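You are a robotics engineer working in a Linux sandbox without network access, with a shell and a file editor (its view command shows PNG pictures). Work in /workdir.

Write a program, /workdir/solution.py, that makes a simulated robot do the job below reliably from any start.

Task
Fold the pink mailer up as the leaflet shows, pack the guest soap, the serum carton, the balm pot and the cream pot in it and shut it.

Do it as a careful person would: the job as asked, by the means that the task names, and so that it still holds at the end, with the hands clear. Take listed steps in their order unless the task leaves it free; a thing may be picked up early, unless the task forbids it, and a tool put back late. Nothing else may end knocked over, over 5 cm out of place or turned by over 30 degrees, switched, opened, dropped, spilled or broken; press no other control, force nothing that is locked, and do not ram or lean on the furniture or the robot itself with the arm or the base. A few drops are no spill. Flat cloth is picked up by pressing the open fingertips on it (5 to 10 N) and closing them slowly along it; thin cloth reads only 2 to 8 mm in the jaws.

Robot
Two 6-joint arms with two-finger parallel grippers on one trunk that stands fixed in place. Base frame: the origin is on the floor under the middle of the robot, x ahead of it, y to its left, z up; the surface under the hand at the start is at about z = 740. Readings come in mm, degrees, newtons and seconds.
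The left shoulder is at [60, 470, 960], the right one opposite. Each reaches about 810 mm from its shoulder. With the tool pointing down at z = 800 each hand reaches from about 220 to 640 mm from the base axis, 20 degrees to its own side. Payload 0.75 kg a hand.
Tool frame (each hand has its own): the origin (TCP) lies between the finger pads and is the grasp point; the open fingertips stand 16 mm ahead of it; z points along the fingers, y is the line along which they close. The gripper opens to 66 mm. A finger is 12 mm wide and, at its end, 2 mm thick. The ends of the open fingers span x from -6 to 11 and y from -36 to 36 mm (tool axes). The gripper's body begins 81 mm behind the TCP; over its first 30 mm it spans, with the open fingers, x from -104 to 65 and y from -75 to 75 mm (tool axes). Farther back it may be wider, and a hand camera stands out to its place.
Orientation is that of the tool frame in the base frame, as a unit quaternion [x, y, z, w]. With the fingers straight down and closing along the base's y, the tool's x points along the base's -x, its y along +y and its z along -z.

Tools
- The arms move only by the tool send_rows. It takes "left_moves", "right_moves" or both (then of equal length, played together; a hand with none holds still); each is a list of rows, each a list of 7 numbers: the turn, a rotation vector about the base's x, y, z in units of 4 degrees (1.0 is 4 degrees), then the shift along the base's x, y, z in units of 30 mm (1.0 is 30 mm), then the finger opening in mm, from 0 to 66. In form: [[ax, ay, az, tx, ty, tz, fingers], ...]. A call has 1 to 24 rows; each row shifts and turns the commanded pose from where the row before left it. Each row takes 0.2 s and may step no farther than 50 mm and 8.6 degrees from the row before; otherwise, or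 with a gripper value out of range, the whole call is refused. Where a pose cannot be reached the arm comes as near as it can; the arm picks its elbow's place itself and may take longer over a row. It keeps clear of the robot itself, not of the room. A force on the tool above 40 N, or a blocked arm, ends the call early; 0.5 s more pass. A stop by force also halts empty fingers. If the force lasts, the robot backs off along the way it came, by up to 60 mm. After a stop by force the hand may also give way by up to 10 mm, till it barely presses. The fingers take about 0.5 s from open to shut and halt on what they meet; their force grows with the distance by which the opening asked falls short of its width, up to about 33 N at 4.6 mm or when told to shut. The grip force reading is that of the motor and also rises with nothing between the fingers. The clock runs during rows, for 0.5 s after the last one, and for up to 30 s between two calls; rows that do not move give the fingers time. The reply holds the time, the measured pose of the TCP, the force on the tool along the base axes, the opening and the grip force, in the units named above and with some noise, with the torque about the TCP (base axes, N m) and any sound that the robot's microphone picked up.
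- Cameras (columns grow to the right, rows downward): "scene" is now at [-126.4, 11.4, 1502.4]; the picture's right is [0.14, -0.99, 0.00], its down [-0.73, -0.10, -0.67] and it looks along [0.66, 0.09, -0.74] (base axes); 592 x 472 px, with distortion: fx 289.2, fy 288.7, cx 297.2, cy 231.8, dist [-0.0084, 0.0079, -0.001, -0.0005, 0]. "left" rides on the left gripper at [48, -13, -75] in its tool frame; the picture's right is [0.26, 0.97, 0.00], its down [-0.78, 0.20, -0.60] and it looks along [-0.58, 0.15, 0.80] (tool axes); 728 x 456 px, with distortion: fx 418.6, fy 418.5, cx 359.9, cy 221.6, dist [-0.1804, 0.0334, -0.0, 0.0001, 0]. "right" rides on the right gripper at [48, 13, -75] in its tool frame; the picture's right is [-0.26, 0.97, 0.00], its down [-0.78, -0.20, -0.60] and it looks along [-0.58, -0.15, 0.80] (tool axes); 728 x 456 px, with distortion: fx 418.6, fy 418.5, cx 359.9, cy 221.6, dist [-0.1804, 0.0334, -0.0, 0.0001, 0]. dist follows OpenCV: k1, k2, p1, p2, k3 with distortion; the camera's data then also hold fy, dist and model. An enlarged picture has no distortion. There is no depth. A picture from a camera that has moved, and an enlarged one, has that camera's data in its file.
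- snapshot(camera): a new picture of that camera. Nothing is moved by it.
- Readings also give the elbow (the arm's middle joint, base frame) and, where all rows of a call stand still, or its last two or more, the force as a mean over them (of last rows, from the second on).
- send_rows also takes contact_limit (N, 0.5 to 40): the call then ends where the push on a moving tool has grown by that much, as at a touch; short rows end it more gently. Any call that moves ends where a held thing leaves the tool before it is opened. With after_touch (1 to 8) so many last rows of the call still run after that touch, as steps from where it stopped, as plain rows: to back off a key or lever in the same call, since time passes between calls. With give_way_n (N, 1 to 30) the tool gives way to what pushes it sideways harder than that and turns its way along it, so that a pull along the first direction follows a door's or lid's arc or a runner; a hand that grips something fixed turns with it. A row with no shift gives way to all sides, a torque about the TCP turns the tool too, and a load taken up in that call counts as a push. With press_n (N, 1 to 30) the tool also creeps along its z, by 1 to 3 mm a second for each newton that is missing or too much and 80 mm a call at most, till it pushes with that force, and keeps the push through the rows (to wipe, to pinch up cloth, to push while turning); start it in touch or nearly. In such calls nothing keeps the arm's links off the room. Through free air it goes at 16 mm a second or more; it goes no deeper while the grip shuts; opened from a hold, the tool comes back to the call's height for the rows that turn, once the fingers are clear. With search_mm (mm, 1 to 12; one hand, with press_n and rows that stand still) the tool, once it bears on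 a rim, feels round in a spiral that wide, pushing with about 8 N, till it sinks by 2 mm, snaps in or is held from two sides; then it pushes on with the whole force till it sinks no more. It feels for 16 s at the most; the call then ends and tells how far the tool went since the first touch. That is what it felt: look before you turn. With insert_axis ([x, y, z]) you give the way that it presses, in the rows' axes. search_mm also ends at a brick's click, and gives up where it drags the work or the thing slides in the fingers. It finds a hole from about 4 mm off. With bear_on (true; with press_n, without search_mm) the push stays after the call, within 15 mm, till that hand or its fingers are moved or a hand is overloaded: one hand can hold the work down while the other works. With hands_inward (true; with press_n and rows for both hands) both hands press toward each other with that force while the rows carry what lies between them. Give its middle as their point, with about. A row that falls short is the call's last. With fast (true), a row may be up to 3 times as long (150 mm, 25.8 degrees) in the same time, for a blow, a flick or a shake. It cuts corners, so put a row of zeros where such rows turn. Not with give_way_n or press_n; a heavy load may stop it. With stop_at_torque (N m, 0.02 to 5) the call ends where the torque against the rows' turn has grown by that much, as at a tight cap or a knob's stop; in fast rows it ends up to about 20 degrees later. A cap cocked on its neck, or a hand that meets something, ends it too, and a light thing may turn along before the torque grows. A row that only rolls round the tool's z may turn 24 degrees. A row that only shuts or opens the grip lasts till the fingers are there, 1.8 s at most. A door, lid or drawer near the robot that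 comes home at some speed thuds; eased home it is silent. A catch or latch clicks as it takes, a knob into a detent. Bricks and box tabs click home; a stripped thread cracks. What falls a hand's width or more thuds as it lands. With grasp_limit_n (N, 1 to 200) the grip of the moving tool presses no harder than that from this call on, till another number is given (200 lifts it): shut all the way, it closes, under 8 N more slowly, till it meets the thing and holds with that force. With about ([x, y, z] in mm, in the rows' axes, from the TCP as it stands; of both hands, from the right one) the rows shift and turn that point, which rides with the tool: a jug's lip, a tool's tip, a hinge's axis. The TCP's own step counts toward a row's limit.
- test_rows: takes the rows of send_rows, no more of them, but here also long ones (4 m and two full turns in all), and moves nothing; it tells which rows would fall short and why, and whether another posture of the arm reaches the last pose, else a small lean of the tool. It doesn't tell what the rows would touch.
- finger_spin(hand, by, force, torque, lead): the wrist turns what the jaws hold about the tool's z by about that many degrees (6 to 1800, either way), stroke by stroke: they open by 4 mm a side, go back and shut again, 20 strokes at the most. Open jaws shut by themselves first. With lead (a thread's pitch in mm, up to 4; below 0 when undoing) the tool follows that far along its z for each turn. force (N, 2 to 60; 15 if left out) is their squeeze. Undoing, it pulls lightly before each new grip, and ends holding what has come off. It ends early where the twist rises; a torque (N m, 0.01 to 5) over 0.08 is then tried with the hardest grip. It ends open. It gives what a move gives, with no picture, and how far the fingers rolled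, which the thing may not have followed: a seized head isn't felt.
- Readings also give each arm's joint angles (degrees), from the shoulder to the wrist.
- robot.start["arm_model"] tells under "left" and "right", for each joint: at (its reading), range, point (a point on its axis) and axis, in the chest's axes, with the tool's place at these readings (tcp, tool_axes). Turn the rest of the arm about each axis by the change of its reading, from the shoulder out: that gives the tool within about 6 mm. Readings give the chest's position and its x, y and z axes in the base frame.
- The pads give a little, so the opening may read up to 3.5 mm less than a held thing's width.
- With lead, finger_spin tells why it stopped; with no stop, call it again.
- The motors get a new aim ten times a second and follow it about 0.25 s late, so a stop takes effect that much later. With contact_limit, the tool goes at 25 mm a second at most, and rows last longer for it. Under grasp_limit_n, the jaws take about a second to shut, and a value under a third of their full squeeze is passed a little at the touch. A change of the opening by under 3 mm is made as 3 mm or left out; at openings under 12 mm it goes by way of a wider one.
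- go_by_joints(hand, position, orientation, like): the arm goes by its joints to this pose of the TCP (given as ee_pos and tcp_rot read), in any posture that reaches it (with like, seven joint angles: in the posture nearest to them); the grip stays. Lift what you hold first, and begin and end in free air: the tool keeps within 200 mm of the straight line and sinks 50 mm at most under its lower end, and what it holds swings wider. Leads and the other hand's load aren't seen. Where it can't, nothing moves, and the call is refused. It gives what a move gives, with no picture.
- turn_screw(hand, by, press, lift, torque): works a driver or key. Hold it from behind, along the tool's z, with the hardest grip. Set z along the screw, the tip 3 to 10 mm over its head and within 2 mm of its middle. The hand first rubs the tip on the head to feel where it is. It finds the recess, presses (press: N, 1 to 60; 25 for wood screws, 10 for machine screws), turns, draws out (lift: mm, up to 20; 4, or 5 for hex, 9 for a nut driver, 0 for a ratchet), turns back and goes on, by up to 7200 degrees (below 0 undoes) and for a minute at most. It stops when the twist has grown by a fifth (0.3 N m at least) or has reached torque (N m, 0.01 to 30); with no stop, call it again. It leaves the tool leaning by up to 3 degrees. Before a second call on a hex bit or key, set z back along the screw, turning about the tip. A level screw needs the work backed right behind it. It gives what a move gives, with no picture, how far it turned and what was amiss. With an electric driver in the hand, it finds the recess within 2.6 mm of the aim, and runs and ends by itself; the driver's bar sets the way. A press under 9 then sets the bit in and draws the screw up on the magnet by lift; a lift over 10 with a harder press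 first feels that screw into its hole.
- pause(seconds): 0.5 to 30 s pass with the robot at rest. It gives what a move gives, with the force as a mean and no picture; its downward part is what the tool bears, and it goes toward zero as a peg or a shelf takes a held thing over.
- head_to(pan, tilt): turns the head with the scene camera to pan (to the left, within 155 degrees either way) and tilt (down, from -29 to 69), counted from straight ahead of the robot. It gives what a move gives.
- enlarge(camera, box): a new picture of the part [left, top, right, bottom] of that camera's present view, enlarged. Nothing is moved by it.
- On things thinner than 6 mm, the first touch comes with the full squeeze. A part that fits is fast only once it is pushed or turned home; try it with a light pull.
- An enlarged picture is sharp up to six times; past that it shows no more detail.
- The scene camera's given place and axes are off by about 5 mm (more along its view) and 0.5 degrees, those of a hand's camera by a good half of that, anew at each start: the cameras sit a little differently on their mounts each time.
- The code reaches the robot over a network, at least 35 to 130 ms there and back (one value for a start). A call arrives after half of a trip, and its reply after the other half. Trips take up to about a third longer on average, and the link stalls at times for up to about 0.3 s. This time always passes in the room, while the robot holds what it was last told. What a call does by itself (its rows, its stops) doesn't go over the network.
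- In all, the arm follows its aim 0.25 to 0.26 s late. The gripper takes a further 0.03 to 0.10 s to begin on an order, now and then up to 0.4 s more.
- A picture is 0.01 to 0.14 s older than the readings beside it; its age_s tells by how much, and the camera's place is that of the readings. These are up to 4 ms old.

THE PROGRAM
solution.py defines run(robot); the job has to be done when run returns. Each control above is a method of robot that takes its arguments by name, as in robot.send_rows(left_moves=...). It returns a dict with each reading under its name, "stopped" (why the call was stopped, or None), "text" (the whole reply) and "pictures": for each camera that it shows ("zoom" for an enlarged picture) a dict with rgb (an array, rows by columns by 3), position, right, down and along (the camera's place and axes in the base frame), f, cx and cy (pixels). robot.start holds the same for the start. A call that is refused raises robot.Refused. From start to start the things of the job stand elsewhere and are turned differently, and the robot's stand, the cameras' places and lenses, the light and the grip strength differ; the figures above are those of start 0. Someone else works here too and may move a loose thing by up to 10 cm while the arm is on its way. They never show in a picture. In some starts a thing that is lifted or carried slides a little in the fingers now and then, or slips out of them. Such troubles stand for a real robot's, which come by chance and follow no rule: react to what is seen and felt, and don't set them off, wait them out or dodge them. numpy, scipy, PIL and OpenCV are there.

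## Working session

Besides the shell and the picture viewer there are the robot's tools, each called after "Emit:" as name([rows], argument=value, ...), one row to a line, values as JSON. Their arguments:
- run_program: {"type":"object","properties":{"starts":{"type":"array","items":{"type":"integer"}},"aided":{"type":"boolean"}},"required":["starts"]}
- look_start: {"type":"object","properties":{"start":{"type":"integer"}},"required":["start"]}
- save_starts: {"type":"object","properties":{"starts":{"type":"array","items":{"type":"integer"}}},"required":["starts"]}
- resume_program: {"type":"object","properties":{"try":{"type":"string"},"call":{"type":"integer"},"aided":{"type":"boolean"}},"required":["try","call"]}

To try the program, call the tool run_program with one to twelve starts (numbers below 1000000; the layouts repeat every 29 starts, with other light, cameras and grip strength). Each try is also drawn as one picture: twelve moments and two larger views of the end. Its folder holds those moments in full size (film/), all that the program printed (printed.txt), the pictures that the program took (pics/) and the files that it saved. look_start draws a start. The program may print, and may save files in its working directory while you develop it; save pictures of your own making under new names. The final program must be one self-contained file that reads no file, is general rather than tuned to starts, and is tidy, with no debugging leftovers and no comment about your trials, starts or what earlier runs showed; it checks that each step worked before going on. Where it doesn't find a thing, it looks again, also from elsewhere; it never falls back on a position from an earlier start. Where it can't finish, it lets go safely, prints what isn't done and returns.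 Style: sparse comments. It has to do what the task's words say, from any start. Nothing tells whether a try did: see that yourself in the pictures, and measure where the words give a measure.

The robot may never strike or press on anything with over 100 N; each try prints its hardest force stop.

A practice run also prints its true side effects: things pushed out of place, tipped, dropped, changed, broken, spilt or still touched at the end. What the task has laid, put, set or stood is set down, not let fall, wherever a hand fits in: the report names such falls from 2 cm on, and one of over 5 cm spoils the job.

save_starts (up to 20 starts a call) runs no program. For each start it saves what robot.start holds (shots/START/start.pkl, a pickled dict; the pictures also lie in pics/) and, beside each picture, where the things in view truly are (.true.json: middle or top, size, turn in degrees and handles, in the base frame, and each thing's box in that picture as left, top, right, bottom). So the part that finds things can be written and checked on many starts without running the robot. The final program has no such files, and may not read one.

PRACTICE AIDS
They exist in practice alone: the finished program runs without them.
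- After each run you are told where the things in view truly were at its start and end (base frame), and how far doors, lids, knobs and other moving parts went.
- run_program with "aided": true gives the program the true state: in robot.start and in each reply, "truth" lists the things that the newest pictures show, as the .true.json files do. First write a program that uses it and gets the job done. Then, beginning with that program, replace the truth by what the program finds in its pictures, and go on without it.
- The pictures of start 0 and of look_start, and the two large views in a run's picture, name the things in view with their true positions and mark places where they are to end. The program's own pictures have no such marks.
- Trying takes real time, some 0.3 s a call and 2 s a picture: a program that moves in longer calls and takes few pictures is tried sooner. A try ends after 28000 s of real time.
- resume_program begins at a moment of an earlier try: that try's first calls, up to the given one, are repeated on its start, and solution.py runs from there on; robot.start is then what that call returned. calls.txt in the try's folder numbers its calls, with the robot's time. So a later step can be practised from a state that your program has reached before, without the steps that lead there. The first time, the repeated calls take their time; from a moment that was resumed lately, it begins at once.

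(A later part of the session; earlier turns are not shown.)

```bash
cd /workdir/dev; cat a_geo.py b_motion.py c_model.py z_dev.py
```

```text
import re
from collections import Counter
from contextlib import suppress
from itertools import product

import numpy as np
import cv2
from scipy.optimize import least_squares
from scipy.spatial.transform import Rotation

TABLE = 740.0
SIDE = {'left': 1, 'right': -1}
DOWN = np.array([[-1., 0, 0], [0, 1, 0], [0, 0, -1]])
UP = np.array([0., 0, 1])


class Failed(Exception):
    """A step cannot be done."""


class Stopped(Failed):
    """A move or a look went wrong; the step may be begun anew."""


def vec(*v):
    return np.array(v, float)


def unit(v):
    return np.asarray(v, float) / np.linalg.norm(v)


def sind(a):
    return np.sin(np.radians(a))


def cosd(a):
    return np.cos(np.radians(a))


def atand(y, x):
    return np.degrees(np.arctan2(y, x))


def wrap(a, period=360):
    return (a + period / 2) % period - period / 2


def rv(v):
    return cv2.Rodrigues(np.radians(np.asarray(v, float)))[0]


def logr(R):
    return np.degrees(Rotation.from_matrix(R).as_rotvec())


def rx(a):
    c, s = cosd(a), sind(a)
    return np.array([[1, 0, 0], [0, c, -s], [0, s, c]])


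def ry(a):
    c, s = cosd(a), sind(a)
    return np.array([[c, 0, s], [0, 1, 0], [-s, 0, c]])


def rz(a):
    c, s = cosd(a), sind(a)
    return np.array([[c, -s, 0], [s, c, 0], [0, 0, 1]])


def aim(z, y):
    """Tool axes with the fingers along z, closing as nearly along y as they can."""
    z = unit(z)
    y = unit(np.asarray(y, float) - z * np.dot(y, z))
    return np.stack([np.cross(y, z), y, z], 1)


# ---------------------------------------------------------------- kinematics

LIMITS = np.array([[-175, 175], [-104, 70], [2, 178], [-175, 175], [-105, 126], [-175, 175]], float)
UPPER, FORE, HAND, CRANK = 305.85, 300.0, 199.7, 11.227


def shoulder(side):
    return vec(60, 470 * SIDE[side], 960)


def chain(side, q):
    """TCP, tool axes, and a point and the direction of each joint's axis."""
    S, R1 = shoulder(side), rz(q[0])
    R2 = R1 @ ry(q[1])
    R3 = R2 @ ry(q[2])
    R4 = R3 @ rz(q[3])
    R = R4 @ ry(q[4]) @ rz(q[5])
    E = S + R2 @ vec(59.55, 0, 300)
    W = E + FORE * R3[:, 2]
    return (W + HAND * R[:, 2], R, np.array([S, S, E, W, W, W]),
            np.array([UP, R1[:, 1], R1[:, 1], R3[:, 2], R4[:, 1], R[:, 2]]))


def fk(side, q):
    return chain(side, q)[:2]


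def postures(side, p, R):
    W = p - HAND * R[:, 2] - shoulder(side)
    d = np.linalg.norm(W)
    if not 60 < d < UPPER + FORE - 1:
        return []
    q1 = atand(W[1], W[0])
    lift = np.degrees(np.arccos((UPPER ** 2 + d * d - FORE ** 2) / (2 * UPPER * d)))
    q2 = atand(np.hypot(W[0], W[1]), W[2]) - lift - CRANK
    q3 = np.degrees(np.arccos((d * d - UPPER ** 2 - FORE ** 2) / (2 * UPPER * FORE))) + CRANK
    M = (rz(q1) @ ry(q2 + q3)).T @ R
    q5 = np.degrees(np.arccos(np.clip(M[2, 2], -1, 1)))
    return [vec(q1, q2, q3, atand(s * M[1, 2], s * M[0, 2]), s * q5, atand(s * M[2, 1], -s * M[2, 0]))
            for s in (1, -1)]


def slack(q):
    return np.minimum(q - LIMITS[:, 0], LIMITS[:, 1] - q).min()


def ik(side, p, R, like=None):
    found = postures(side, p, R)
    if not found:
        return None
    if like is None:
        return found[0]
    return min((like + wrap(q - like) for q in found), key=lambda q: np.abs(q - like).sum())


def gravity(side, q):
    p, R, P, A = chain(side, q)
    S, E, W = P[0], P[2], P[3]
    centres = np.array([S + .68 * (E - S), E + .35 * (W - E), E + .83 * (W - E), W + 45 * R[:, 2],
                        p + R @ vec(-22, 0, -105)])
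    carried = np.triu(np.ones((6, 6)))[:, 1:] * vec(.83, .30, .37, .12, .59)
    arm = carried @ centres - carried.sum(1)[:, None] * P
    return 9.81e-3 * (A[:, 1] * arm[:, 0] - A[:, 0] * arm[:, 1])


# ---------------------------------------------------------------- motion

STIFFNESS = vec(1.3, 4.6, 3.96, 1.2, 1.7, 1e3)
PLAY = vec(.29, 0, 0, .08, .09, .3)
PLAY_PER_LOAD = vec(.13, .105, .145, .35, .25, 0)
SAG = vec(0, -.18, -.18, -.7, -.45, 0)


class Pose:
    """A true pose of the TCP, the finger opening and the force that the tool is to exert."""

    def __init__(self, p, R, gap=0.0, force=(0, 0, 0)):
        self.p, self.R, self.gap, self.force = np.array(p, float), R, gap, np.array(force, float)

    def but(self, shift=(0, 0, 0), gap=None, force=None):
        return Pose(self.p + shift, self.R, self.gap if gap is None else gap,
                    self.force if force is None else force)

    def toward(self, other, t):
        return Pose(self.p + t * (other.p - self.p), rv(t * logr(other.R @ self.R.T)) @ self.R,
                    self.gap + t * (other.gap - self.gap), self.force + t * (other.force - self.force))


class Arm:
    """Turns true poses into rows, allowing for the joints' offsets, sag, play and give."""

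    def __init__(self, side, reply):
        self.side = side
        self.offset, self.base, self.mount = np.zeros(6), np.zeros(3), np.zeros(6)
        self.read(reply)
        self.resync()

    def read(self, reply):
        s = self.side
        self.read_pose = (vec(*reply[s + '_ee_pos']), Rotation.from_quat(reply[s + '_tcp_rot']).as_matrix())
        q = np.delete(reply[s + '_joint angles'], 2) * vec(-SIDE[s], 1, 1, -SIDE[s], 1, -SIDE[s])
        fine = ik(s, *self.read_pose, like=q)
        self.q = fine if fine is not None and np.abs(fine - q).max() < 1 else q
        self.gap = reply[s + '_finger_gap']
        self.felt = vec(*reply[s + '_ft_force'])

    def resync(self, command=None):
        self.command = command or self.read_pose
        self.goal = Pose(*self.pose(), gap=float(np.clip(self.gap, 0, 66)))
        self.want, self.target = self.q.copy(), self.q.copy()
        self.way, self.bias = np.zeros(6), np.zeros(6)

    def pose(self, q=None):
        p, R = fk(self.side, (self.q if q is None else q) + self.offset)
        return p + self.base, R

    def joints(self, goal, like=None):
        """Readings for a pose; at the end of its reach the hand may be turned a little from it."""
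        p, R, S = goal.p - self.base, goal.R, shoulder(self.side)
        over = np.linalg.norm(p - HAND * R[:, 2] - S) - 596
        q = ik(self.side, p, rv(np.clip(over / 3, 0, 10) * unit(np.cross(R[:, 2], p - S))) @ R, like)
        if q is None or slack((q - self.offset) * (1, 1, 1, 1, 1, .95)) < 0:
            raise Stopped('the %s arm cannot reach %s' % (self.side, goal.p.round()))
        return np.clip(q - self.offset, -173, 173)

    def miss(self):
        return self.pose()[0] - self.goal.p

    def row(self, goal):
        q = self.joints(goal, self.target + self.offset)
        p, _, P, A = chain(self.side, q + self.offset)
        moved, self.target = q - self.target, q
        weight, push = gravity(self.side, q + self.offset), np.cross(A, p - P) @ goal.force / 1000
        want = self.target + push / STIFFNESS
        strained = want - self.want - moved
        self.way = np.clip(self.way + np.where(np.abs(moved) > .05, moved, moved + strained) / .04, -1, 1)
        self.want = want
        play = PLAY + PLAY_PER_LOAD * np.abs(weight - push)
        p, R = fk(self.side, want + self.bias + SAG * weight + play * self.way)
        shift, turn = p - self.command[0], logr(R @ self.command[1].T)
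        part = min(1, 49 / (np.linalg.norm(shift) + 1e-9), 8.5 / (np.linalg.norm(turn) + 1e-9))
        self.command = (self.command[0] + part * shift, rv(part * turn) @ self.command[1])
        self.goal = goal
        return [*(part * turn / 4), *(part * shift / 30), float(np.clip(goal.gap, 0, 66))]

    def learn(self, gain=.3):
        """The robot's commanded pose drifts; a rest in free air shows where to."""
        (p, R), (p0, R0) = self.read_pose, fk(self.side, self.target + self.bias)
        self.command = (self.command[0] + gain * (p - p0), rv(gain * logr(R @ R0.T)) @ self.command[1])

    def trim(self):
        short = self.target - self.q
        self.bias += short * np.where(short * self.way > 0, .9, .4)
        self.want = self.want - short * (np.abs(short) > .06)


class Body:
    def __init__(self, robot):
        self.robot, self.laden, self.clicks = robot, False, 0
        self.arms = {s: Arm(s, robot.start) for s in SIDE}

    def call(self, name, **args):
        try:
            reply = getattr(self.robot, name)(**args)
        except self.robot.Refused as refusal:
            raise Stopped(str(refusal))
        self.clicks += sum(line.count('click') for line in reply['text'].split('\n') if 'heard' in line)
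        if 'left_ee_pos' in reply:
            for arm in self.arms.values():
                arm.read(reply)
        return reply

    def look(self, camera, box=None):
        if box is None:
            return self.call('snapshot', camera=camera)['pictures'][camera]
        return self.call('enlarge', camera=camera, box=[int(b) for b in box])['pictures']['zoom']

    def play(self, tracks, **options):
        """Sends dense poses, one to a row."""
        for s, track in tracks.items():
            q = self.arms[s].target
            for pose in track:
                q = self.arms[s].joints(pose, q + self.arms[s].offset)
        count = max(len(t) for t in tracks.values())
        for first in range(0, count, 24):
            rows, commands = {s: [] for s in tracks}, []
            for i in range(first, min(count, first + 24)):
                for s, t in tracks.items():
                    rows[s].append(self.arms[s].row(t[min(i, len(t) - 1)]))
                commands.append({s: arm.command for s, arm in self.arms.items()})
            while commands:
                reply = self.call('send_rows', **{s + '_moves': r for s, r in rows.items()}, **options)
                trouble = reply['stopped'] or next((l for l in reply['text'].split('\n') if 'out of reach' in l), None)
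                if not trouble:
                    break
                row = re.search(r'row (\d+)', trouble)
                done = min(int(row[1]), len(commands)) if row else len(commands)
                if 'held thing' not in trouble or self.laden:
                    self.laden &= 'held thing' not in trouble
                    for arm in self.arms.values():
                        arm.resync()
                    raise Stopped(trouble)
                for s, command in commands[done - 1].items():
                    self.command(s, *command)
                rows, commands = {s: r[done:] for s, r in rows.items()}, commands[done:]

    def command(self, side, p, R):
        self.call('go_by_joints', hand=side, position=p.tolist(), orientation=Rotation.from_matrix(R).as_quat().tolist())

    def go(self, paths, step=25, turn=6, rest=0, **options):
        """Straight lines through the poses; the hands keep time with each other."""
        if not paths:
            return
        paths = {s: [self.arms[s].goal] + (p if isinstance(p, list) else [p]) for s, p in paths.items()}
        tracks = {s: [] for s in paths}
        for i in range(1, max(len(p) for p in paths.values())):
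            legs = {s: (p[min(i - 1, len(p) - 1)], p[min(i, len(p) - 1)]) for s, p in paths.items()}
            n = max(max(1, np.linalg.norm(b.p - a.p) / step, np.linalg.norm(logr(b.R @ a.R.T)) / turn,
                        np.linalg.norm(b.force - a.force) / 5) for a, b in legs.values())
            n = int(np.ceil(n - 1e-6))
            for s, (a, b) in legs.items():
                tracks[s] += [a.toward(b, (k + 1) / n) for k in range(n)]
        self.play({s: t + t[-1:] * rest for s, t in tracks.items()}, **options)

    def swing(self, goals):
        """Joint by joint through free air."""
        ends = {s: (self.arms[s].target, self.arms[s].joints(g)) for s, g in goals.items()}
        n = 1
        while True:
            tracks = {s: [Pose(*self.arms[s].pose(a + (b - a) * k / n), goals[s].gap) for k in range(n + 1)]
                      for s, (a, b) in ends.items()}
            if all(np.linalg.norm(v.p - u.p) < 36 and np.linalg.norm(logr(v.R @ u.R.T)) < 7.5
                   for t in tracks.values() for u, v in zip(t, t[1:])):
                break
            n += 1 + n // 8
        for s in goals:
            self.arms[s].bias[:] = 0
        self.play({s: t[1:] + t[-1:] for s, t in tracks.items()})
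        for s in goals:
            self.arms[s].learn()

    def settle(self, *sides, within=1.1, tries=3):
        """Trims out what the hands still miss in free air."""
        for _ in range(tries):
            off = [self.arms[s] for s in sides if np.linalg.norm(self.arms[s].miss()) > within]
            if not off:
                break
            for arm in off:
                arm.trim()
            self.play({arm.side: [arm.goal] * 2 for arm in off})

    def home(self, side, pose):
        """Goes there by an absolute command, so that the commanded pose is known from now on."""
        self.command(side, pose.p, pose.R)
        self.arms[side].resync((pose.p, pose.R))


# ---------------------------------------------------------------- the mailer
# Its frame: origin under the middle of the base, x along it to the right, y to the back.

CARD = 2.8


def mirrored(half):
    return half + [(-x, y) for x, y in half[::-1]]


def panels():
    """name: (parent, a point of the crease, the way out from it, outline), all in the flat blank."""
    ear = [(90, 60.1), (138.8, 60.1), (142.5, 63.8), (142.5, 96.6), (117.7, 110.5), (90, 112.2)]
    found = {
        'base': (None, (0, 0), (0, 1), mirrored([(93.3, -56.5), (93.3, 56.5)])),
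        'front': ('base', (0, -56.5), (0, -1),
                  mirrored([(90, -56.5), (90, -114.3), (11, -114.3), (9.5, -108.8), (5.5, -104.8), (.1, -103.3)])),
        'back': ('base', (0, 56.5), (0, 1), mirrored([(90, 56.5), (90, 114.7)])),
        'lid': ('back', (0, 114.7), (0, 1), mirrored([(82.3, 114.7), (82.3, 223.9)])),
        'tuck': ('lid', (0, 223.9), (0, 1),
                 mirrored([(77.4, 223.9), (77.4, 254), (75.7, 262.3), (70.6, 269.7), (64, 274), (55.5, 275.8)]))}
    for side, k in SIDE.items():
        for name, parent, crease, outline in (
                ('front ear', 'front', 90, [(x, -y) for x, y in ear]),
                ('back ear', 'back', 90, ear),
                ('outer', 'base', 93.3, [(93.3, -57.8), (151.4, -57.8), (151.4, 57.8), (93.3, 57.8)]),
                ('top', side + ' outer', 151.4, [(151.4, -53.9), (158.2, -53.6), (158.2, 53.6), (151.4, 53.9)]),
                ('inner', side + ' top', 158.2, [(158.2, -53.6), (214.4, -50.6), (214.4, 50.6), (158.2, 53.6)]),
                ('wing', 'lid', 82.3, [(82.3, 117.8), (90.2, 119), (98.5, 122.9), (107, 129.5), (115, 138.4),
                                       (123, 149.7), (131, 163.5), (131, 200.1), (82.3, 217.2)])):
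            found[side + ' ' + name] = (parent, (-k * crease, 0), (-k, 0), [(-k * x, y) for x, y in outline])
    return found


PANELS = panels()


def fold(angles):
    """For each panel, the turn and shift that take it from the flat blank to its place."""
    frames = {}
    for name, (parent, crease, out, _) in PANELS.items():
        if parent is None:
            frames[name] = (np.eye(3), np.zeros(3))
            continue
        R0, t0 = frames[parent]
        R, c = rv(angles.get(name, 0) * vec(out[1], -out[0], 0)), vec(*crease, CARD / 2)
        frames[name] = (R0 @ R, t0 + R0 @ (c - R @ c))
    return frames


def frame(place):
    return rz(place[2]), vec(place[0], place[1], TABLE)


def tool(lean, camera):
    """Tool axes. lean: degrees by which the hand leans toward x and y; camera: bearing of the camera's side."""
    z = -rv(vec(-lean[1], lean[0], 0)) @ UP
    return aim(z, np.cross(z, vec(cosd(camera), sind(camera), 0)))


def tip_pose(place, p, R, gap=0.0, finger=0, force=(0, 0, 0)):
    """The pose that puts a fingertip (-1, 1: by the tool's y; 0: between them) at p of the mailer's frame."""
    M, origin = frame(place)
    return Pose(origin + M @ (vec(*p) - R @ vec(0, finger * (gap / 2 + .5), 16.5)), M @ R, gap, M @ vec(*force))


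import pickle, os, glob
np.set_printoptions(precision=1, suppress=True, linewidth=200)
_out=open('out.txt','a')
def note(*a): print(*a,file=_out,flush=True)
_call=Body.call; CALLS=[0]; LAST={}; WATCH=[]
def _logged(self,name,**k):
    r=_call(self,name,**k); CALLS[0]+=1; LAST['r']=r; LAST['t']=r.get('time',LAST.get('t'))
    for l in r.get('text','').split('\n'):
        if 'heard' in l or 'stopped' in l: note(CALLS[0],'>>',l[:170])
    return r
Body.call=_logged
def thing(r,name):
    for t in r.get('truth') or []:
        if t['name']==name: return t
def short(n): return n[12:].replace('wall top','top').replace(' wall','').replace('lid wing','wing').replace(' flap','')
def tiny(n): return n.replace('left ','L').replace('right ','R').replace(' ear','E').replace('front','fr').replace('back','bk')
def true_angles(r): return {short(t['name']):t['now'] for t in r.get('truth') or [] if 'now' in t}
def true_place(r,angles=None):
    m=thing(r,'pink mailer')
    if not m: return None
    A=dict(angles or {}); T={short(t['name']):t for t in r['truth'] if 'now' in t}; A.update({n:t['now'] for n,t in T.items()})
    F=fold(A); P=[(0,0)]; Q=[m['centre'][:2]]
    for n,t in T.items():
        o=np.array(PANELS[n][3]); c=vec(*(o.min(0)+o.max(0))/2,1.4); P.append((F[n][0]@c+F[n][1])[:2]); Q.append(t['centre'][:2])
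    P,Q=np.array(P),np.array(Q)
    if len(P)<4: return vec(*m['centre'][:2],m['yaw'])
    return least_squares(lambda x:(x[:2]+P@rz(x[2])[:2,:2].T-Q).ravel(),vec(*m['centre'][:2],m['yaw']),loss='cauchy',f_scale=.6).x
def hands(job):
    M=rz(job.place[2])
    return ' '.join(f"{s[0]}:m{(a.miss()@M).round().astype(int)}F{(a.felt@M).round().astype(int)}g{a.gap:.0f}" for s,a in job.body.arms.items() if a.pose()[0][2]<TABLE+75 or np.abs(a.goal.force).max()>0)
def keep(im,tag): os.makedirs('v',exist_ok=True); cv2.imwrite(f'v/{CALLS[0]:03d}_{tag.replace(" ","_")}.png',im)
def overlay(F):
    im=F.view.rgb[:,:,::-1].copy(); _,_,uv,n,off,sh,la=F.probe(F.x,2)
    for p,s,l in zip(uv,sh,la): cv2.circle(im,tuple(int(v) for v in p*8),7,(0,200,0) if s else (0,0,255) if l else (0,255,255),-1,cv2.LINE_AA,3)
    return im
_locate=Job.locate
def _loc(self,*loose,**k):
    import sys,time
    who=sys._getframe(1).f_code.co_name; before=dict(place=self.place.copy(),angles=dict(self.angles),fixed=set(self.fixed),loose=loose,R=self.eye.whole.R,t=self.eye.whole.t); t0=time.process_time()
    try: _locate(self,*loose,**k)
    except Failed: note(CALLS[0],who,'LOST',true_angles(LAST['r']),true_place(LAST['r'])); raise
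    if k.get('wide'): return
    r=LAST['r']; T=true_angles(r); p=true_place(r,self.angles); F=self.fit; sh,la=F.tally(F.x); sp=dict(zip(FLAPS,F.spread[10:]))
    txt=[f"{tiny(n)}={a:.0f}"+(f"/{T[n]:.0f}" if n in T else '')+(f"~{sp[n]:.0f}" if sp[n]>2.5 else '') for n,a in self.angles.items() if n in loose or (n in T and abs(T[n]-a)>4) or abs(a-before['angles'][n])>5]
    note(CALLS[0],who,self.place.round().astype(int),'' if p is None else f"e{(self.place-p).round(1)}",f"{sh.sum()}-{la.sum()}",*txt,hands(self))
    keep(overlay(F),who); pickle.dump({**before,'picture':{k:v for k,v in r['pictures']['zoom'].items() if k!='rgb'},'truth':T,'true_place':p,'found':(self.place,self.angles)},open(f'v/{CALLS[0]:03d}.pkl','wb'))
Job.locate=_loc
def _watch(self,tag):
    import sys
    who=sys._getframe(1).f_code.co_name
    if who not in WATCH and 'all' not in WATCH: return note('  ',who,tag,hands(self))
    v=self.eye.view(corners(self.place,self.angles),20); T=true_angles(LAST['r'])
    note('  ',CALLS[0],who,tag,*[f"{tiny(n)}={a:.0f}" for n,a in T.items() if abs(a-self.angles[n])>3],hands(self)); keep(v.rgb[:,:,::-1],who+'_'+tag)
Job.watch=_watch
def ck(job,tag):
    d=dict(arms={s:{**a.__dict__,'goal':a.goal.__dict__,'trail':[]} for s,a in job.body.arms.items()},calls=CALLS[0],whole=job.eye.whole.__dict__,job={k:v for k,v in job.__dict__.items() if k not in('body','eye','fit','way_back')})
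    pickle.dump(d,open(f'ck_{tag}.pkl','wb')); note('==',tag,'call',CALLS[0],'t',LAST.get('t'))
def rejob(robot,run,tag):
    d=pickle.load(open(glob.glob(f'/workdir/runs/{run}*/ck_{tag}.pkl')[0],'rb'))
    body=Body.__new__(Body); body.robot=robot; body.laden=False; body.clicks=0; body.arms={}
    for s,v in d['arms'].items():
        a=Arm.__new__(Arm); a.__dict__.update(v); a.goal=Pose(**v['goal']); body.arms[s]=a
    CALLS[0]=d['calls']; job=Job(body); job.__dict__.update(d['job']); job.eye=Eye.__new__(Eye); job.eye.body=body
    job.eye.whole=View.__new__(View); job.eye.whole.__dict__.update(d['whole']); return job
def items(job,tag=None):
    r=LAST['r']; M,O=frame(true_place(r,job.angles) if thing(r,'pink mailer') else job.place)
    note('   ',*[f"{n[:5]}{((vec(*t['centre'])-O)@M).round().astype(int).tolist()}y{wrap(t['yaw']-job.place[2],180):.0f}t{t['tilt']}" for n in ITEMS for t in [thing(r,n)] if t],'|',*[t[:2].round() for t in (tag or {}).values() if t is not None])
SLIP={}
def slip(job,name):
    if name in SLIP:
        g=job.goal('left'); M,O=frame(job.place); p=Pose(O+M@vec(*SLIP.pop(name),97),g.R)
        job.body.go({'left':p}); job.body.laden=False; job.body.play({'left':[p.but(gap=job.body.arms['left'].gap+5)]*3}); job.body.play({'left':[p]*4}); raise Stopped('test slip')
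def _err(name,p):
    t=thing(LAST['r'],name)
    return '' if not t or p is None else 'e%s'%vec(p[0]-t['centre'][0],p[1]-t['centre'][1],wrap(p[2]-t['yaw'],180)*(ITEMS[name][0]>ITEMS[name][1])).round(1)
def _noted(self,view,name,place,seen):
    keep(view.rgb[:,:,::-1],'hover_'+name); note(CALLS[0],'hover',name,None if seen is None else (seen-place)[:3],_err(name,seen))
def _surveyed(self,places): note(CALLS[0],'survey',*[f"{n[:5]}{p.round().astype(int).tolist()}{_err(n,p)}r{self.grasp(n,places)[1]:.0f}" for n,p in places.items()])
Job.noted,Job.surveyed=_noted,_surveyed
```

```bash
cd /workdir/dev; cat d_vis.py e_cal.py f_items.py
```

```text
# ---------------------------------------------------------------- seeing

NAMES = list(PANELS)
FLAPS = NAMES[1:]
ZONES = [np.array([(x, y, TABLE) for x in (200, 610) for y in ys]) for ys in ((80, 520), (-250, 200))]


def panel_edges():
    """Points along the panels' edges in the flat blank, their outward normals, their panels and which are creases."""
    found = []
    for i, (name, (parent, crease, out, outline)) in enumerate(PANELS.items()):
        outline = np.array(outline, float)
        hinges = [(c, o) for other, (p, c, o, _) in PANELS.items() if p and name in (p, other)]
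        for a, b in zip(outline, np.roll(outline, -1, 0)):
            bent = any(abs((a - c) @ o) + abs((b - c) @ o) < .5 for c, o in hinges)
            n = unit(b - a)[::-1] * (1, -1)
            n *= np.sign(n @ (a + b - 2 * outline.mean(0)))
            count = int(np.linalg.norm(b - a) // (8 if bent else 4.5))
            found += [(*(a + (b - a) * (k + .5) / count), CARD / 2, *n, 0, i, bent) for k in range(count)]
    found = np.array(found)
    return found[:, :3], found[:, 3:6], found[:, 6].astype(int), found[:, 7] > 0


def panel_masks():
    masks = np.zeros((len(NAMES), 512, 512), np.uint8)
    for mask, (_, _, _, outline) in zip(masks, PANELS.values()):
        cv2.fillPoly(mask, [np.round((np.array(outline) + 224) * 8).astype(np.int32)], 1, shift=3)
    return masks > 0


EDGE, NORMAL, OWNER, BENT = panel_edges()
MASKS = panel_masks()


def sample(image, uv):
    u = uv.reshape(len(uv), -1, 2).astype(np.float32)
    got = cv2.remap(image, u[..., 0], u[..., 1], cv2.INTER_LINEAR, borderMode=cv2.BORDER_CONSTANT)
    return got.reshape(uv.shape[:-1] + image.shape[2:])


def tone(rgb):
    """About 1 on the pink card, -1 on the blue mat and 0 on cut edges and on grey, dark, green or yellow things."""
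    r, g, b = np.moveaxis(cv2.GaussianBlur(rgb.astype(np.float32), (0, 0), .7), 2, 0)
    p, yellow = (r - g) / (r + g + b + 30), (g - b) / (r + g + b + 30)
    blue = b[(b > 1.1 * r) & (g > 1.06 * r) & (b > g - 3) & (b > 100)]
    if len(blue) and np.percentile(blue, 60) > 240:  # overexposed: only red still tells card from mat
        p += np.clip((g - 215) / 35, 0, 1) * np.interp(r, (235, 250), (-.04, .05))
    card, mat = p[(p > .02) & (b > g - 3) & (r > .85 * b) & (r > 120)], p[(b - r > .25 * b) & (g > r) & (b > g) & (b > 100)]
    high = np.percentile(card, 35) if len(card) > 200 else .06
    low = np.percentile(mat, 60) if len(mat) > 200 else -.07
    lit = np.clip((r / np.percentile(r, 92) - .36) / .14, 0, 1)
    return (np.clip((2 * p - high - low) / (high - low), -1, 1.3 * lit) * np.clip(2 - yellow / .02, 0, 1)).astype(np.float32)


def colour_cast(rgb):
    rgb = cv2.GaussianBlur(rgb.astype(np.float32), (0, 0), .8)[::2, ::2] / 255
    high, low = rgb.max(2), rgb.min(2)
    grey = rgb[(high - low < .28 * high) & (high > .15) & (high < .6)]
    return np.median(grey / grey.mean(1)[:, None], 0) if len(grey) > 200 else np.ones(3)


class View:
    """A picture with its lens and the pose of its camera."""

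    def __init__(self, picture):
        self.rgb = np.asarray(picture['rgb'])
        self.tone, self.cast = tone(self.rgb), colour_cast(self.rgb)
        self.size = vec(*self.rgb.shape[1::-1])
        self.focal = vec(picture['f'], picture.get('fy', picture['f']))
        self.centre = vec(picture['cx'], picture['cy'])
        self.dist = None if picture.get('dist') is None else np.array(picture['dist'], float)
        self.t = vec(*picture['position'])
        self.R = Rotation.from_matrix(np.stack([picture[k] for k in ('right', 'down', 'along')], 1)).as_matrix()

    def project(self, P, moved=np.zeros(6)):
        """moved: a further turn of the camera about its own axes, and a shift."""
        V = (P - self.t - moved[3:]) @ self.R @ rv(moved[:3])
        xy = V[..., :2] / np.maximum(V[..., 2:], 5)
        if self.dist is not None:
            k1, k2, p1, p2, k3 = self.dist
            x, y = xy[..., 0], xy[..., 1]
            r = np.minimum(x * x + y * y, 2.5)
            s = 1 + r * (k1 + r * (k2 + r * k3))
            xy = np.stack([x * s + 2 * p1 * x * y + p2 * (r + 2 * x * x),
                           y * s + p1 * (r + 2 * y * y) + 2 * p2 * x * y], -1)
        return self.centre + self.focal * xy

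    def ground(self, uv, z):
        """The point at this height that a pixel shows."""
        K = vec((self.focal[0], 0, self.centre[0]), (0, self.focal[1], self.centre[1]), (0, 0, 1))
        ray = self.R @ np.r_[cv2.undistortPoints(vec([uv]), K, self.dist)[0, 0], 1]
        return self.t + ray * (z - self.t[2]) / ray[2]

    def scale(self, P):
        """Pixels to a millimetre at P."""
        return self.focal[0] / ((P - self.t) @ self.R[:, 2])

    def box(self, points, margin):
        """The part of the picture that shows the points and so many millimetres round them."""
        uv = self.project(points)
        low, high = uv.min(0), uv.max(0)
        half = np.clip(((high - low + 2 * margin * self.scale(points.mean(0))) / self.size).max(), 1 / 6, 1) * self.size / 2
        low = np.clip((low + high) / 2 - half, 0, self.size - 2 * half)
        return [*low, *(low + 2 * half)]


class Fit:
    """Matches the mailer's cut edges to a picture.

    Its state: a correction of the camera (6), the mailer's place (3), its backward tilt and the flaps' angles."""

    def __init__(self, view, place, angles):
        self.view = view
        self.guess = np.r_[np.zeros(6), place, 0, [angles[name] for name in FLAPS]]
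        self.x = self.guess.copy()
        self.scale = view.scale(frame(place)[1])
        self.width = max(2.5, 3.2 * self.scale)

    def frames(self, x):
        M, origin = frame(x[6:9])
        origin, M = origin + M @ (np.eye(3) - rx(-x[9])) @ vec(0, 56.5 * np.sign(x[9]), 0), M @ rx(-x[9])
        R, t = map(np.array, zip(*fold(dict(zip(FLAPS, x[10:]))).values()))
        return M @ R, origin + t @ M.T

    def edges(self, x):
        """The edge points that should show: their flat places, panels, pixels, normals and which lie before card."""
        R, t = self.frames(x)
        eye = self.view.t + x[3:6]
        P, N = np.einsum('nij,nj->ni', R[OWNER], EDGE) + t[OWNER], np.einsum('nij,nj->ni', R[OWNER], NORMAL)
        ray = (eye - P) / np.linalg.norm(eye - P, axis=1)[:, None]
        cut, face = (ray * N).sum(1), (ray * R[OWNER, :, 2]).sum(1)
        start, way = (P + 3.5 * N - t[:, None]) @ R, ray @ R
        far = (CARD / 2 - start[..., 2]) / np.where(np.abs(way[..., 2]) < 1e-3, 1e-3, way[..., 2])
        cell = np.clip(start[..., :2] + far[..., None] * way[..., :2] + 224.5, 0, 511).astype(int)
        hit = MASKS[np.arange(len(NAMES))[:, None], cell[..., 1], cell[..., 0]] & (np.arange(len(NAMES))[:, None] != OWNER)
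        backed = hit.any(0)
        flat = EDGE + np.outer(np.sign(face) * (cut < 0), CARD / 2 * UP) + .4 * NORMAL
        cut = (cut > .4) & ~BENT
        P = np.einsum('nij,nj->ni', R[OWNER], flat) + t[OWNER]
        uv = self.view.project(P, x[:6])
        along = self.view.project(P + np.cross(R[OWNER, :, 2], N), x[:6]) - uv
        n = along[:, ::-1] * (1, -1) / (np.linalg.norm(along, axis=1)[:, None] + 1e-9)
        n *= np.sign(((self.view.project(P + N, x[:6]) - uv) * n).sum(1))[:, None]
        keep = ~(hit & (far > -4)).any(0) & (~backed | cut) & np.all((uv > 3) & (uv < self.view.size - 4), 1)
        return flat[keep], OWNER[keep], uv[keep], n[keep], backed[keep], cut[keep]

    def probe(self, x, reach):
        """For each edge point: how far off along its normal the picture has the edge, and whether it shows or lacks it."""
        flat, owner, uv, n, backed, cut = self.edges(x)
        if not len(uv):
            return flat, owner, uv, n, np.zeros(0), np.zeros(0, bool), np.zeros(0, bool)
        w, half = int(round(2 * self.width)), int(np.ceil(2 * reach * self.scale))
        s = np.arange(-half - 2 * w, half + 2 * w + 1) / 2
        v = sample(self.view.tone, uv[:, None] + s[:, None] * n[:, None])
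        inner, middle, outer = v[:, :-2 * w], v[:, w:-w], v[:, 2 * w:]
        soft = cv2.blur(v, (w + 1 | 1, 1))
        step = (soft[:, w // 2:-2 * w + w // 2] - soft[:, w + w // 2:-w + w // 2]) * (outer < -.55) * ((inner > .3) | cut[:, None] & (inner > -.3))
        valley = 2.5 * (np.minimum(inner, outer) - middle) * (np.minimum(inner, outer) > .5) * cut[:, None]
        response, s = np.maximum(step, valley), s[w:-w]
        best = (response * (np.abs(s) <= half / 2) * (1 - .3 * np.abs(s) / half)).argmax(1)
        peak = response[np.arange(len(uv)), best]
        weight = np.maximum(response - .6 * peak[:, None], 0) * (np.abs(s - s[best, None]) <= w / 2)
        shown = peak > .6
        near = v[:, half + w:half + 3 * w + 1]
        lacking = ~shown & ((near.min(1) > .5) | (near.max(1) < -.55))
        return flat, owner, uv, n, (weight * s).sum(1) / (weight.sum(1) + 1e-9), shown, lacking

    def tally(self, x, reach=2):
        """How many edge points of each panel the picture shows, and how many it lacks."""
        _, owner, _, _, _, shown, lacking = self.probe(x, reach)
        return np.bincount(owner[shown], minlength=len(NAMES)), np.bincount(owner[lacking], minlength=len(NAMES))

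    def score(self, x, reach=2):
        shown, lacking = self.tally(x, reach)
        return shown.sum() - lacking.sum()

    def refine(self, spread, reaches):
        """Least squares, from coarse to fine; spread is how far each part of the state may be off the guess."""
        free = np.flatnonzero(spread)
        self.info = np.diag(1 / spread[free] ** 2)
        for reach in reaches:
            flat, owner, uv, n, off, shown, _ = self.probe(self.x, reach)
            if shown.sum() < 12:
                break
            flat, owner, uv, n, off = flat[shown], owner[shown], uv[shown], n[shown], off[shown] / self.scale

            def moved(x):
                R, t = self.frames(x)
                P = np.einsum('nij,nj->ni', R[owner], flat) + t[owner]
                return ((self.view.project(P, x[:6]) - uv) * n).sum(1) / self.scale

            J = np.stack([moved(self.x + .1 * np.eye(len(self.x))[i]) / .1 for i in free], 1)
            noise, change = max(1, reach / 3), np.zeros(len(free))
            for tolerance in (reach, reach / 2, reach / 4, reach / 4):
                weight = 1 / (1 + ((off - J @ change) / max(tolerance, .6)) ** 2) ** 2 / noise ** 2
                self.info = J.T @ (weight[:, None] * J) + np.diag(1 / spread[free] ** 2)
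                change = np.linalg.solve(self.info, J.T @ (weight * off) + (self.guess - self.x)[free] / spread[free] ** 2)
            self.x[free] += change
        self.spread = np.zeros(len(self.x))
        self.spread[free] = np.sqrt(np.diag(np.linalg.inv(self.info)))

    def scan(self, name):
        """Tries a flap at all angles; tells whether another one suits the picture clearly better."""
        i = 10 + FLAPS.index(name)
        trials = np.tile(self.x, (100, 1))
        trials[:, i] = np.linspace(-50, 150, 100) if name not in ('back', 'lid') else self.x[i] + np.linspace(-60, 60, 100)
        scores = np.array([self.score(x, 3) for x in trials]) - np.abs(trials[:, i] - self.x[i]) / 12
        if scores.max() < self.score(self.x, 3) + 4:
            return False
        self.x[i] = self.guess[i] = trials[scores.argmax(), i]
        return True

    def search(self, turn, span):
        """Looks for the silhouette within span millimetres and turn degrees of the guess."""
        cell, half = 4, int(span + 380) // 4
        grid = cell * np.stack(np.meshgrid(*[np.arange(-half, half + 1.)] * 2), -1) + self.x[6:8]
        ground = sample(self.view.tone, self.view.project(np.dstack([grid, np.full(grid.shape[:2], TABLE)])))
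        ground = np.sign(ground) * np.clip(2 * np.abs(ground) - .7, 0, 1)
        found = []
        for yaw in self.x[8] + np.arange(-turn, turn + 1, 3):
            shape = np.zeros((191, 191), np.float32)
            for R, t, name in zip(*self.frames(np.r_[self.x[:8], yaw, self.x[9:]]), NAMES):
                ray = np.c_[PANELS[name][3], np.full(len(PANELS[name][3]), CARD)] @ R.T + t - self.view.t
                shadow = self.view.t[:2] + ray[:, :2] * (TABLE - self.view.t[2]) / ray[:, 2:]
                cv2.fillPoly(shape, [np.round(((shadow - self.x[6:8]) / cell + 95) * 8).astype(np.int32)], 1, shift=3)
            ring = cv2.dilate(shape, np.ones((9, 9), np.uint8)) - shape
            _, best, _, at = cv2.minMaxLoc(cv2.matchTemplate(ground, shape - ring, cv2.TM_CCORR))
            found.append((best, *(self.x[6:8] + cell * (vec(*at) + 95 - half)), yaw))
        self.x[6:9] = self.guess[6:9] = max(found)[1:]

    def follow(self, doubt, tilt):
        """Fits place and angles, starting from what was expected; tells whether the mailer is there."""
        spread = np.r_[np.zeros(6), 15, 15, 6, tilt, [doubt[name] for name in FLAPS]]
        self.refine(spread, (12, 8, 5, 3, 2))
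        untried = {name for name in FLAPS if doubt[name]}
        for _ in range(4):
            shown, lacking = self.tally(self.x)
            wrong = [name for name, s, l in zip(NAMES, shown, lacking) if l >= 4 and l > .5 * s]
            wrong += [PANELS[name][0] for name in wrong]
            if shown.sum() < lacking.sum():
                break
            for name in [name for name in FLAPS if name in wrong and name in untried]:
                untried.remove(name)
                if self.scan(name):
                    break
            else:
                break
            self.refine(spread, (5, 3, 2))
        shown, lacking = self.tally(self.x)
        return shown.sum() >= 25 and shown.sum() > 3 * lacking.sum()


def corners(place, angles):
    M, origin = frame(place)
    return origin + np.vstack([np.c_[PANELS[name][3], np.zeros(len(PANELS[name][3]))] @ R.T + t
                               for name, (R, t) in fold(angles).items()]) @ M.T


class Eye:
    """The scene camera. The head stays where it is put, so that one correction of its pose serves throughout."""

    def __init__(self, body):
        self.body = body
        body.call('head_to', pan=0, tilt=52)
        self.whole = View(body.look('scene'))
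        self.whole.cast = View(body.look('scene', self.whole.box(ZONES[0], 0))).cast

    def view(self, points, margin):
        view = View(self.body.look('scene', self.whole.box(points, margin)))
        view.R, view.t, view.cast = self.whole.R, self.whole.t, self.whole.cast
        return view

    def align(self, place):
        """Corrects the pose by the flat blank, whose place is known; tells whether it was seen there."""
        fit = Fit(self.view(corners(place, {}), 45), place, dict.fromkeys(FLAPS, 0))
        fit.search(3, 32)
        fit.x[3:5] = place[:2] - fit.x[6:8]
        fit.x[6:9] = fit.guess[6:9] = place
        fit.refine(np.r_[.6, .6, .6, 7, 7, 7, np.zeros(20)], (14, 10, 6, 4, 2, 2))
        shown, lacking = fit.tally(fit.x)
        if shown.sum() < 100 or lacking.sum() > .15 * shown.sum():
            return False
        self.whole.R, self.whole.t = self.whole.R @ rv(fit.x[:3]), self.whole.t + fit.x[3:6]
        return True


def camera_over_blank(view, place):
    """The camera's pose in the frame of the flat blank and the weight of that finding; None if it isn't seen."""
    fit = Fit(view, place, dict.fromkeys(FLAPS, 0))
    fit.search(12, 90)
    fit.refine(np.r_[5, 5, 5, 30, 30, 30, np.zeros(20)], (16, 12, 8, 5, 3, 2, 2))
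    shown, lacking = fit.tally(fit.x)
    if shown.sum() < 80 or lacking.sum() > .3 * shown.sum():
        return None
    M, origin = frame(fit.x[6:9])
    axes = np.eye(6)
    axes[3:, 3:] = M
    return (view.t + fit.x[3:6] - origin) @ M, M.T @ view.R @ rv(fit.x[:3]), axes.T @ fit.info @ axes


# ---------------------------------------------------------------- calibration

def hand_camera(side, q, given, offset, base, mount):
    """True pose of a hand's camera from its given pose."""
    (p0, R0), (p1, R1) = fk(side, q), fk(side, q + offset)
    turn = R1 @ R0.T
    return p1 + base + turn @ (given[0] - p0) + R1 @ mount[:3], turn @ given[1] @ rv(mount[3:])


def fit_arms(shots, guess):
    """Both arms' joint offsets, base shifts and camera mounts, and the blank's place, from views of the blank."""
    spread = np.tile(vec(1.5, .3, .4, 3, 1.5, 3, 4, 4, 1.2, 3, 3, 3, .3, .3, .3), 2)
    floor = np.diag(vec(.06, .06, .06, .35, .35, .35) ** 2)
    weights = [np.linalg.cholesky(np.linalg.inv(.25 * np.linalg.inv(shot[3][2]) + floor)).T for shot in shots]

    def errors(x):
        return {side: np.split(part, (6, 9)) for side, part in zip(SIDE, (x[:15], x[15:30]))}

    def misfit(x):
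        (M, origin), out = frame(x[30:]), [x[:30] / spread]
        for (side, q, given, (t, R, _)), weight in zip(shots, weights):
            tc, Rc = hand_camera(side, q, given, *errors(x)[side])
            out.append(weight @ np.r_[logr(R.T @ M.T @ Rc), (tc - origin) @ M - t])
        return np.concatenate(out)

    x = np.r_[np.zeros(30), guess]
    for loss in ('soft_l1', 'cauchy'):
        x = least_squares(misfit, x, loss=loss, f_scale=2.5).x
    return errors(x), x[30:], np.sqrt(np.mean(misfit(x)[30:].reshape(-1, 6) ** 2, 1))


HAND_POINTS = np.array([[0, 35, 16], [0, -35, 16], [-110, 22, -90], [-110, -22, -90], [-85, 0, -135], [66, 13, -85],
                        [66, -13, -85], [20, 75, -75], [-20, 75, -75], [20, -75, -75], [-20, -75, -75],
                        [0, 30, -200], [0, -30, -200]], float)
PARK = {s: Pose(vec(330, 450 * k, 1060), DOWN, 66) for s, k in SIDE.items()}


def survey_poses(side, place):
    """Varied postures whose camera shows the blank."""
    M, origin, k = rz(place[2]), vec(place[0], place[1], TABLE), SIDE[side]
    eye, sight = vec(49, -13 * k, -75), unit([-.45, .13 * k, .9])
    rng, found = np.random.default_rng(0), []
    for _ in range(6000):
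        R = rz(rng.uniform(-180, 180)) @ ry(rng.uniform(0, 55)) @ rz(rng.uniform(-180, 180)) @ DOWN
        if (R @ sight)[2] > -.7:
            continue
        p = origin + M @ vec(0, 35, 0) - R @ (sight * rng.uniform(280, 350) + eye)
        q, B = ik(side, p, R), p + HAND_POINTS @ R.T
        if q is None or slack(q) < 12 or q[4] < 25 or abs(q[3]) > 70 or abs(q[5]) > 130 or B[:, 2].min() < 860:
            continue
        if np.any((B[:, 0] < 220) & (B[:, 2] < 900)) or np.any((B[:, 0] > 430) & (B[:, 1] > 20) & (B[:, 2] < 1050)):
            continue
        found.append((q, Pose(p, R, 66)))
        if len(found) == 150:
            break
    Q = np.array([q for q, _ in found]) * vec(1, 1, 1, 1.5, 1.5, .7)
    chosen = [int(np.linalg.norm(Q - Q.mean(0), axis=1).argmin())]
    while len(chosen) < min(7, len(found)):
        chosen.append(int(np.linalg.norm(Q[:, None] - Q[chosen], axis=2).min(1).argmax()))
    return [found[i][1] for i in sorted(chosen, key=lambda i: Q[i, 5] * k)]


def calibrate(body, place):
    """Finds both arms' errors and the blank's true place from the hand cameras; None if the views disagree."""
    shots = []
    for side, arm in body.arms.items():
        for pose in survey_poses(side, place):
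            body.swing({side: pose})
            view = View(body.look(side))
            found = camera_over_blank(view, place)
            if found:
                shots.append((side, arm.q.copy(), (view.t, view.R), found))
        body.swing({side: PARK[side]})
    if len({shot[0] for shot in shots}) < 2:
        return None
    errors, place, misfit = fit_arms(shots, place)
    note('cal', misfit, *[np.concatenate(e) for e in errors.values()])
    if any(sum(shot[0] == side and m < 2.5 for shot, m in zip(shots, misfit)) < 5 for side in SIDE):
        return None
    for side, arm in body.arms.items():
        arm.offset, arm.base, arm.mount = errors[side]
        arm.goal = Pose(*arm.pose(arm.target), 66)
    return place


# ---------------------------------------------------------------- the things to pack

BOARD, FLOOR = TABLE + 8, TABLE + CARD
# name: length, width, height, depth of its coloured part, its colour and the range of its hues
ITEMS = {'guest soap': (58, 38, 20, 20, (1, .83, .57), (21, 41)), 'serum carton': (62, 22, 22, 22, (.33, 1, .96), (156, 191)),
         'balm pot': (40, 40, 18, 8, (1, .88, .26), (37, 75)), 'cream pot': (38, 38, 22, 9, (.81, .59, 1), (252, 289))}


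def oblong(name):
    return ITEMS[name][0] > ITEMS[name][1]


def footprint(name, place, parts=1):
    if oblong(name):
        rim = vec((1, 1), (1, -1), (-1, -1), (-1, 1))
        rim = np.vstack(np.linspace(rim, np.roll(rim, 1, 0), parts, endpoint=False))
    else:
        rim = np.c_[cosd(np.arange(0, 360, 15)), sind(np.arange(0, 360, 15))]
    return place[:2] + rim * ITEMS[name][:2] / 2 @ rz(place[2])[:2, :2].T


def likeness(view, name):
    """1 on a thing's colour, about 0 on glare and in the dark, -1 elsewhere."""
    colour, (low, high) = ITEMS[name][4:]
    rgb = cv2.GaussianBlur(view.rgb.astype(np.float32), (0, 0), .8)
    white, clipped, rgb = rgb.min(2) > 230, rgb > 247, rgb / view.cast / 255
    gain = np.where(rgb * ~clipped == (rgb * ~clipped).max(2, keepdims=True), rgb / colour, 0).max(2, keepdims=True)
    rgb = np.where(clipped & ~white[..., None], np.clip(gain * colour, rgb, 1.35 * rgb), rgb)
    h, s, v = np.moveaxis(cv2.cvtColor(rgb.astype(np.float32), cv2.COLOR_RGB2HSV), 2, 0)
    h = h + 25 * (s * np.minimum(v, .9) - .38) * (h < 100)
    tinted = np.clip(np.minimum(h - low, high - h) / 6 + .5, 0, 1) * np.clip((s - .12) / .12, 0, 1) * (v > .2)
    match = tinted * np.clip((s + min(colour) - .71) / .12, 0, 1)
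    dark = np.clip((.36 - v) / .08, 0, 1)
    glare = np.max([np.clip((v - .7) / .1, 0, 1) * np.clip((.25 - s) / .1, 0, 1), white, tinted * (v > .5)], 0)
    return (match - (1 - match) * (1 - dark - 1.3 * glare)).astype(np.float32)


def find_item(view, name, floor, near=None):
    """x, y, yaw and floor of a thing that stands at this height; None if it isn't seen."""
    length, width, height, depth = ITEMS[name][:4]
    like = likeness(view, name)
    sums, strays = (np.pad(np.cumsum(image, 1), ((0, 0), (1, 0))) for image in (like, np.maximum(like, 0)))

    def inside(place, image, grown=0):
        rim = footprint(name, place)
        rim += grown * (rim - place[:2]) / np.linalg.norm(rim - place[:2], axis=1)[:, None]
        uv = view.project(np.vstack([np.c_[rim, np.full(len(rim), floor + height - d)] for d in (0, depth)]))
        a = cv2.convexHull(uv.astype(np.float32))[:, 0]
        b, rows = np.roll(a, -1, 0), np.arange(len(like))[:, None]
        crossing = (a[:, 1] <= rows) != (b[:, 1] <= rows)
        x = a[:, 0] + (rows - a[:, 1]) * (b - a)[:, 0] / np.where(crossing, (b - a)[:, 1], 1)
        x = np.clip(x + .5, 0, like.shape[1])[crossing].astype(np.float32).reshape(-1, 2)
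        if not len(x):
            return 0, 1
        ends = sample(image, np.dstack([np.sort(x, 1), np.broadcast_to(rows, crossing.shape)[crossing].reshape(-1, 2)]))
        return (ends[:, 1] - ends[:, 0]).sum(), cv2.contourArea(a)

    found = []
    _, _, stats, centres = cv2.connectedComponentsWithStats(
        cv2.morphologyEx((like > .5).astype(np.uint8), cv2.MORPH_CLOSE, np.ones((3, 3))))
    for i in 1 + np.argsort(-stats[1:, 4])[:6]:
        P = view.ground(centres[i], floor + height - depth / 3)
        if not 150 < P[0] < 660 or not -340 < P[1] < 620 or near is not None and np.linalg.norm(P[:2] - near[:2]) > 45 \
                or not .1 < stats[i, 4] / (length * width * view.scale(P) ** 2) < 4:
            continue
        moves = np.vstack([np.zeros(3), np.eye(3), -np.eye(3)]) * (1, 1, 2 * oblong(name))
        place = max((vec(*P[:2], a) for a in range(0, 180, 12)), key=lambda p: inside(p, sums)[0])
        for step in (6, 6, 6, 3, 3, 3, 3, 1.5, 1.5, 1.5, 1.5, .7, .7, .7, .7, .3, .3, .3):
            place = max(place + step * moves, key=lambda p: inside(p, sums)[0])
        (score, area), spill = inside(place, sums), inside(place, strays, 9)[0] - inside(place, strays, 2)[0]
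        found.append((np.r_[place, floor], (score - spill) / area))
    return max(found + [(None, .3 if near is None else .15)], key=lambda f: f[1])[0]


def in_box(view, name, box, slot=None):
    """Whether enough of a thing's colour shows between the walls of the box; at its slot, glare counts too."""
    M, origin = frame(box)
    grid = np.stack(np.meshgrid(np.arange(-84., 85), np.arange(-40., 54), ITEMS[name][2] + CARD), -1)
    like = sample(likeness(view, name), view.project(origin + grid @ M.T))
    if slot is not None:
        like += .3 * (np.linalg.norm(grid[..., :2] - slot, axis=-1) < 18)
    return np.sum(like > .5) > .2 * ITEMS[name][0] * ITEMS[name][1]


def spot(view, name, box):
    """Where a thing stands: on the board, on the mat or in the box; None if it isn't seen."""
    place, (M, origin) = find_item(view, name, BOARD), frame(box)
    if place is None:
        return None
    if np.all(np.abs((place[:2] - origin[:2]) @ M[:2, :2]) < (92, 58)):
        return find_item(view, name, FLOOR, place)
    ring = place[:2] + 1.5 * (footprint(name, place, 6) - place[:2])
    if np.mean(sample(view.tone, view.project(np.c_[ring, np.full(len(ring), BOARD)])) < -.55) > .5:
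        return find_item(view, name, TABLE, place)
    return place
```

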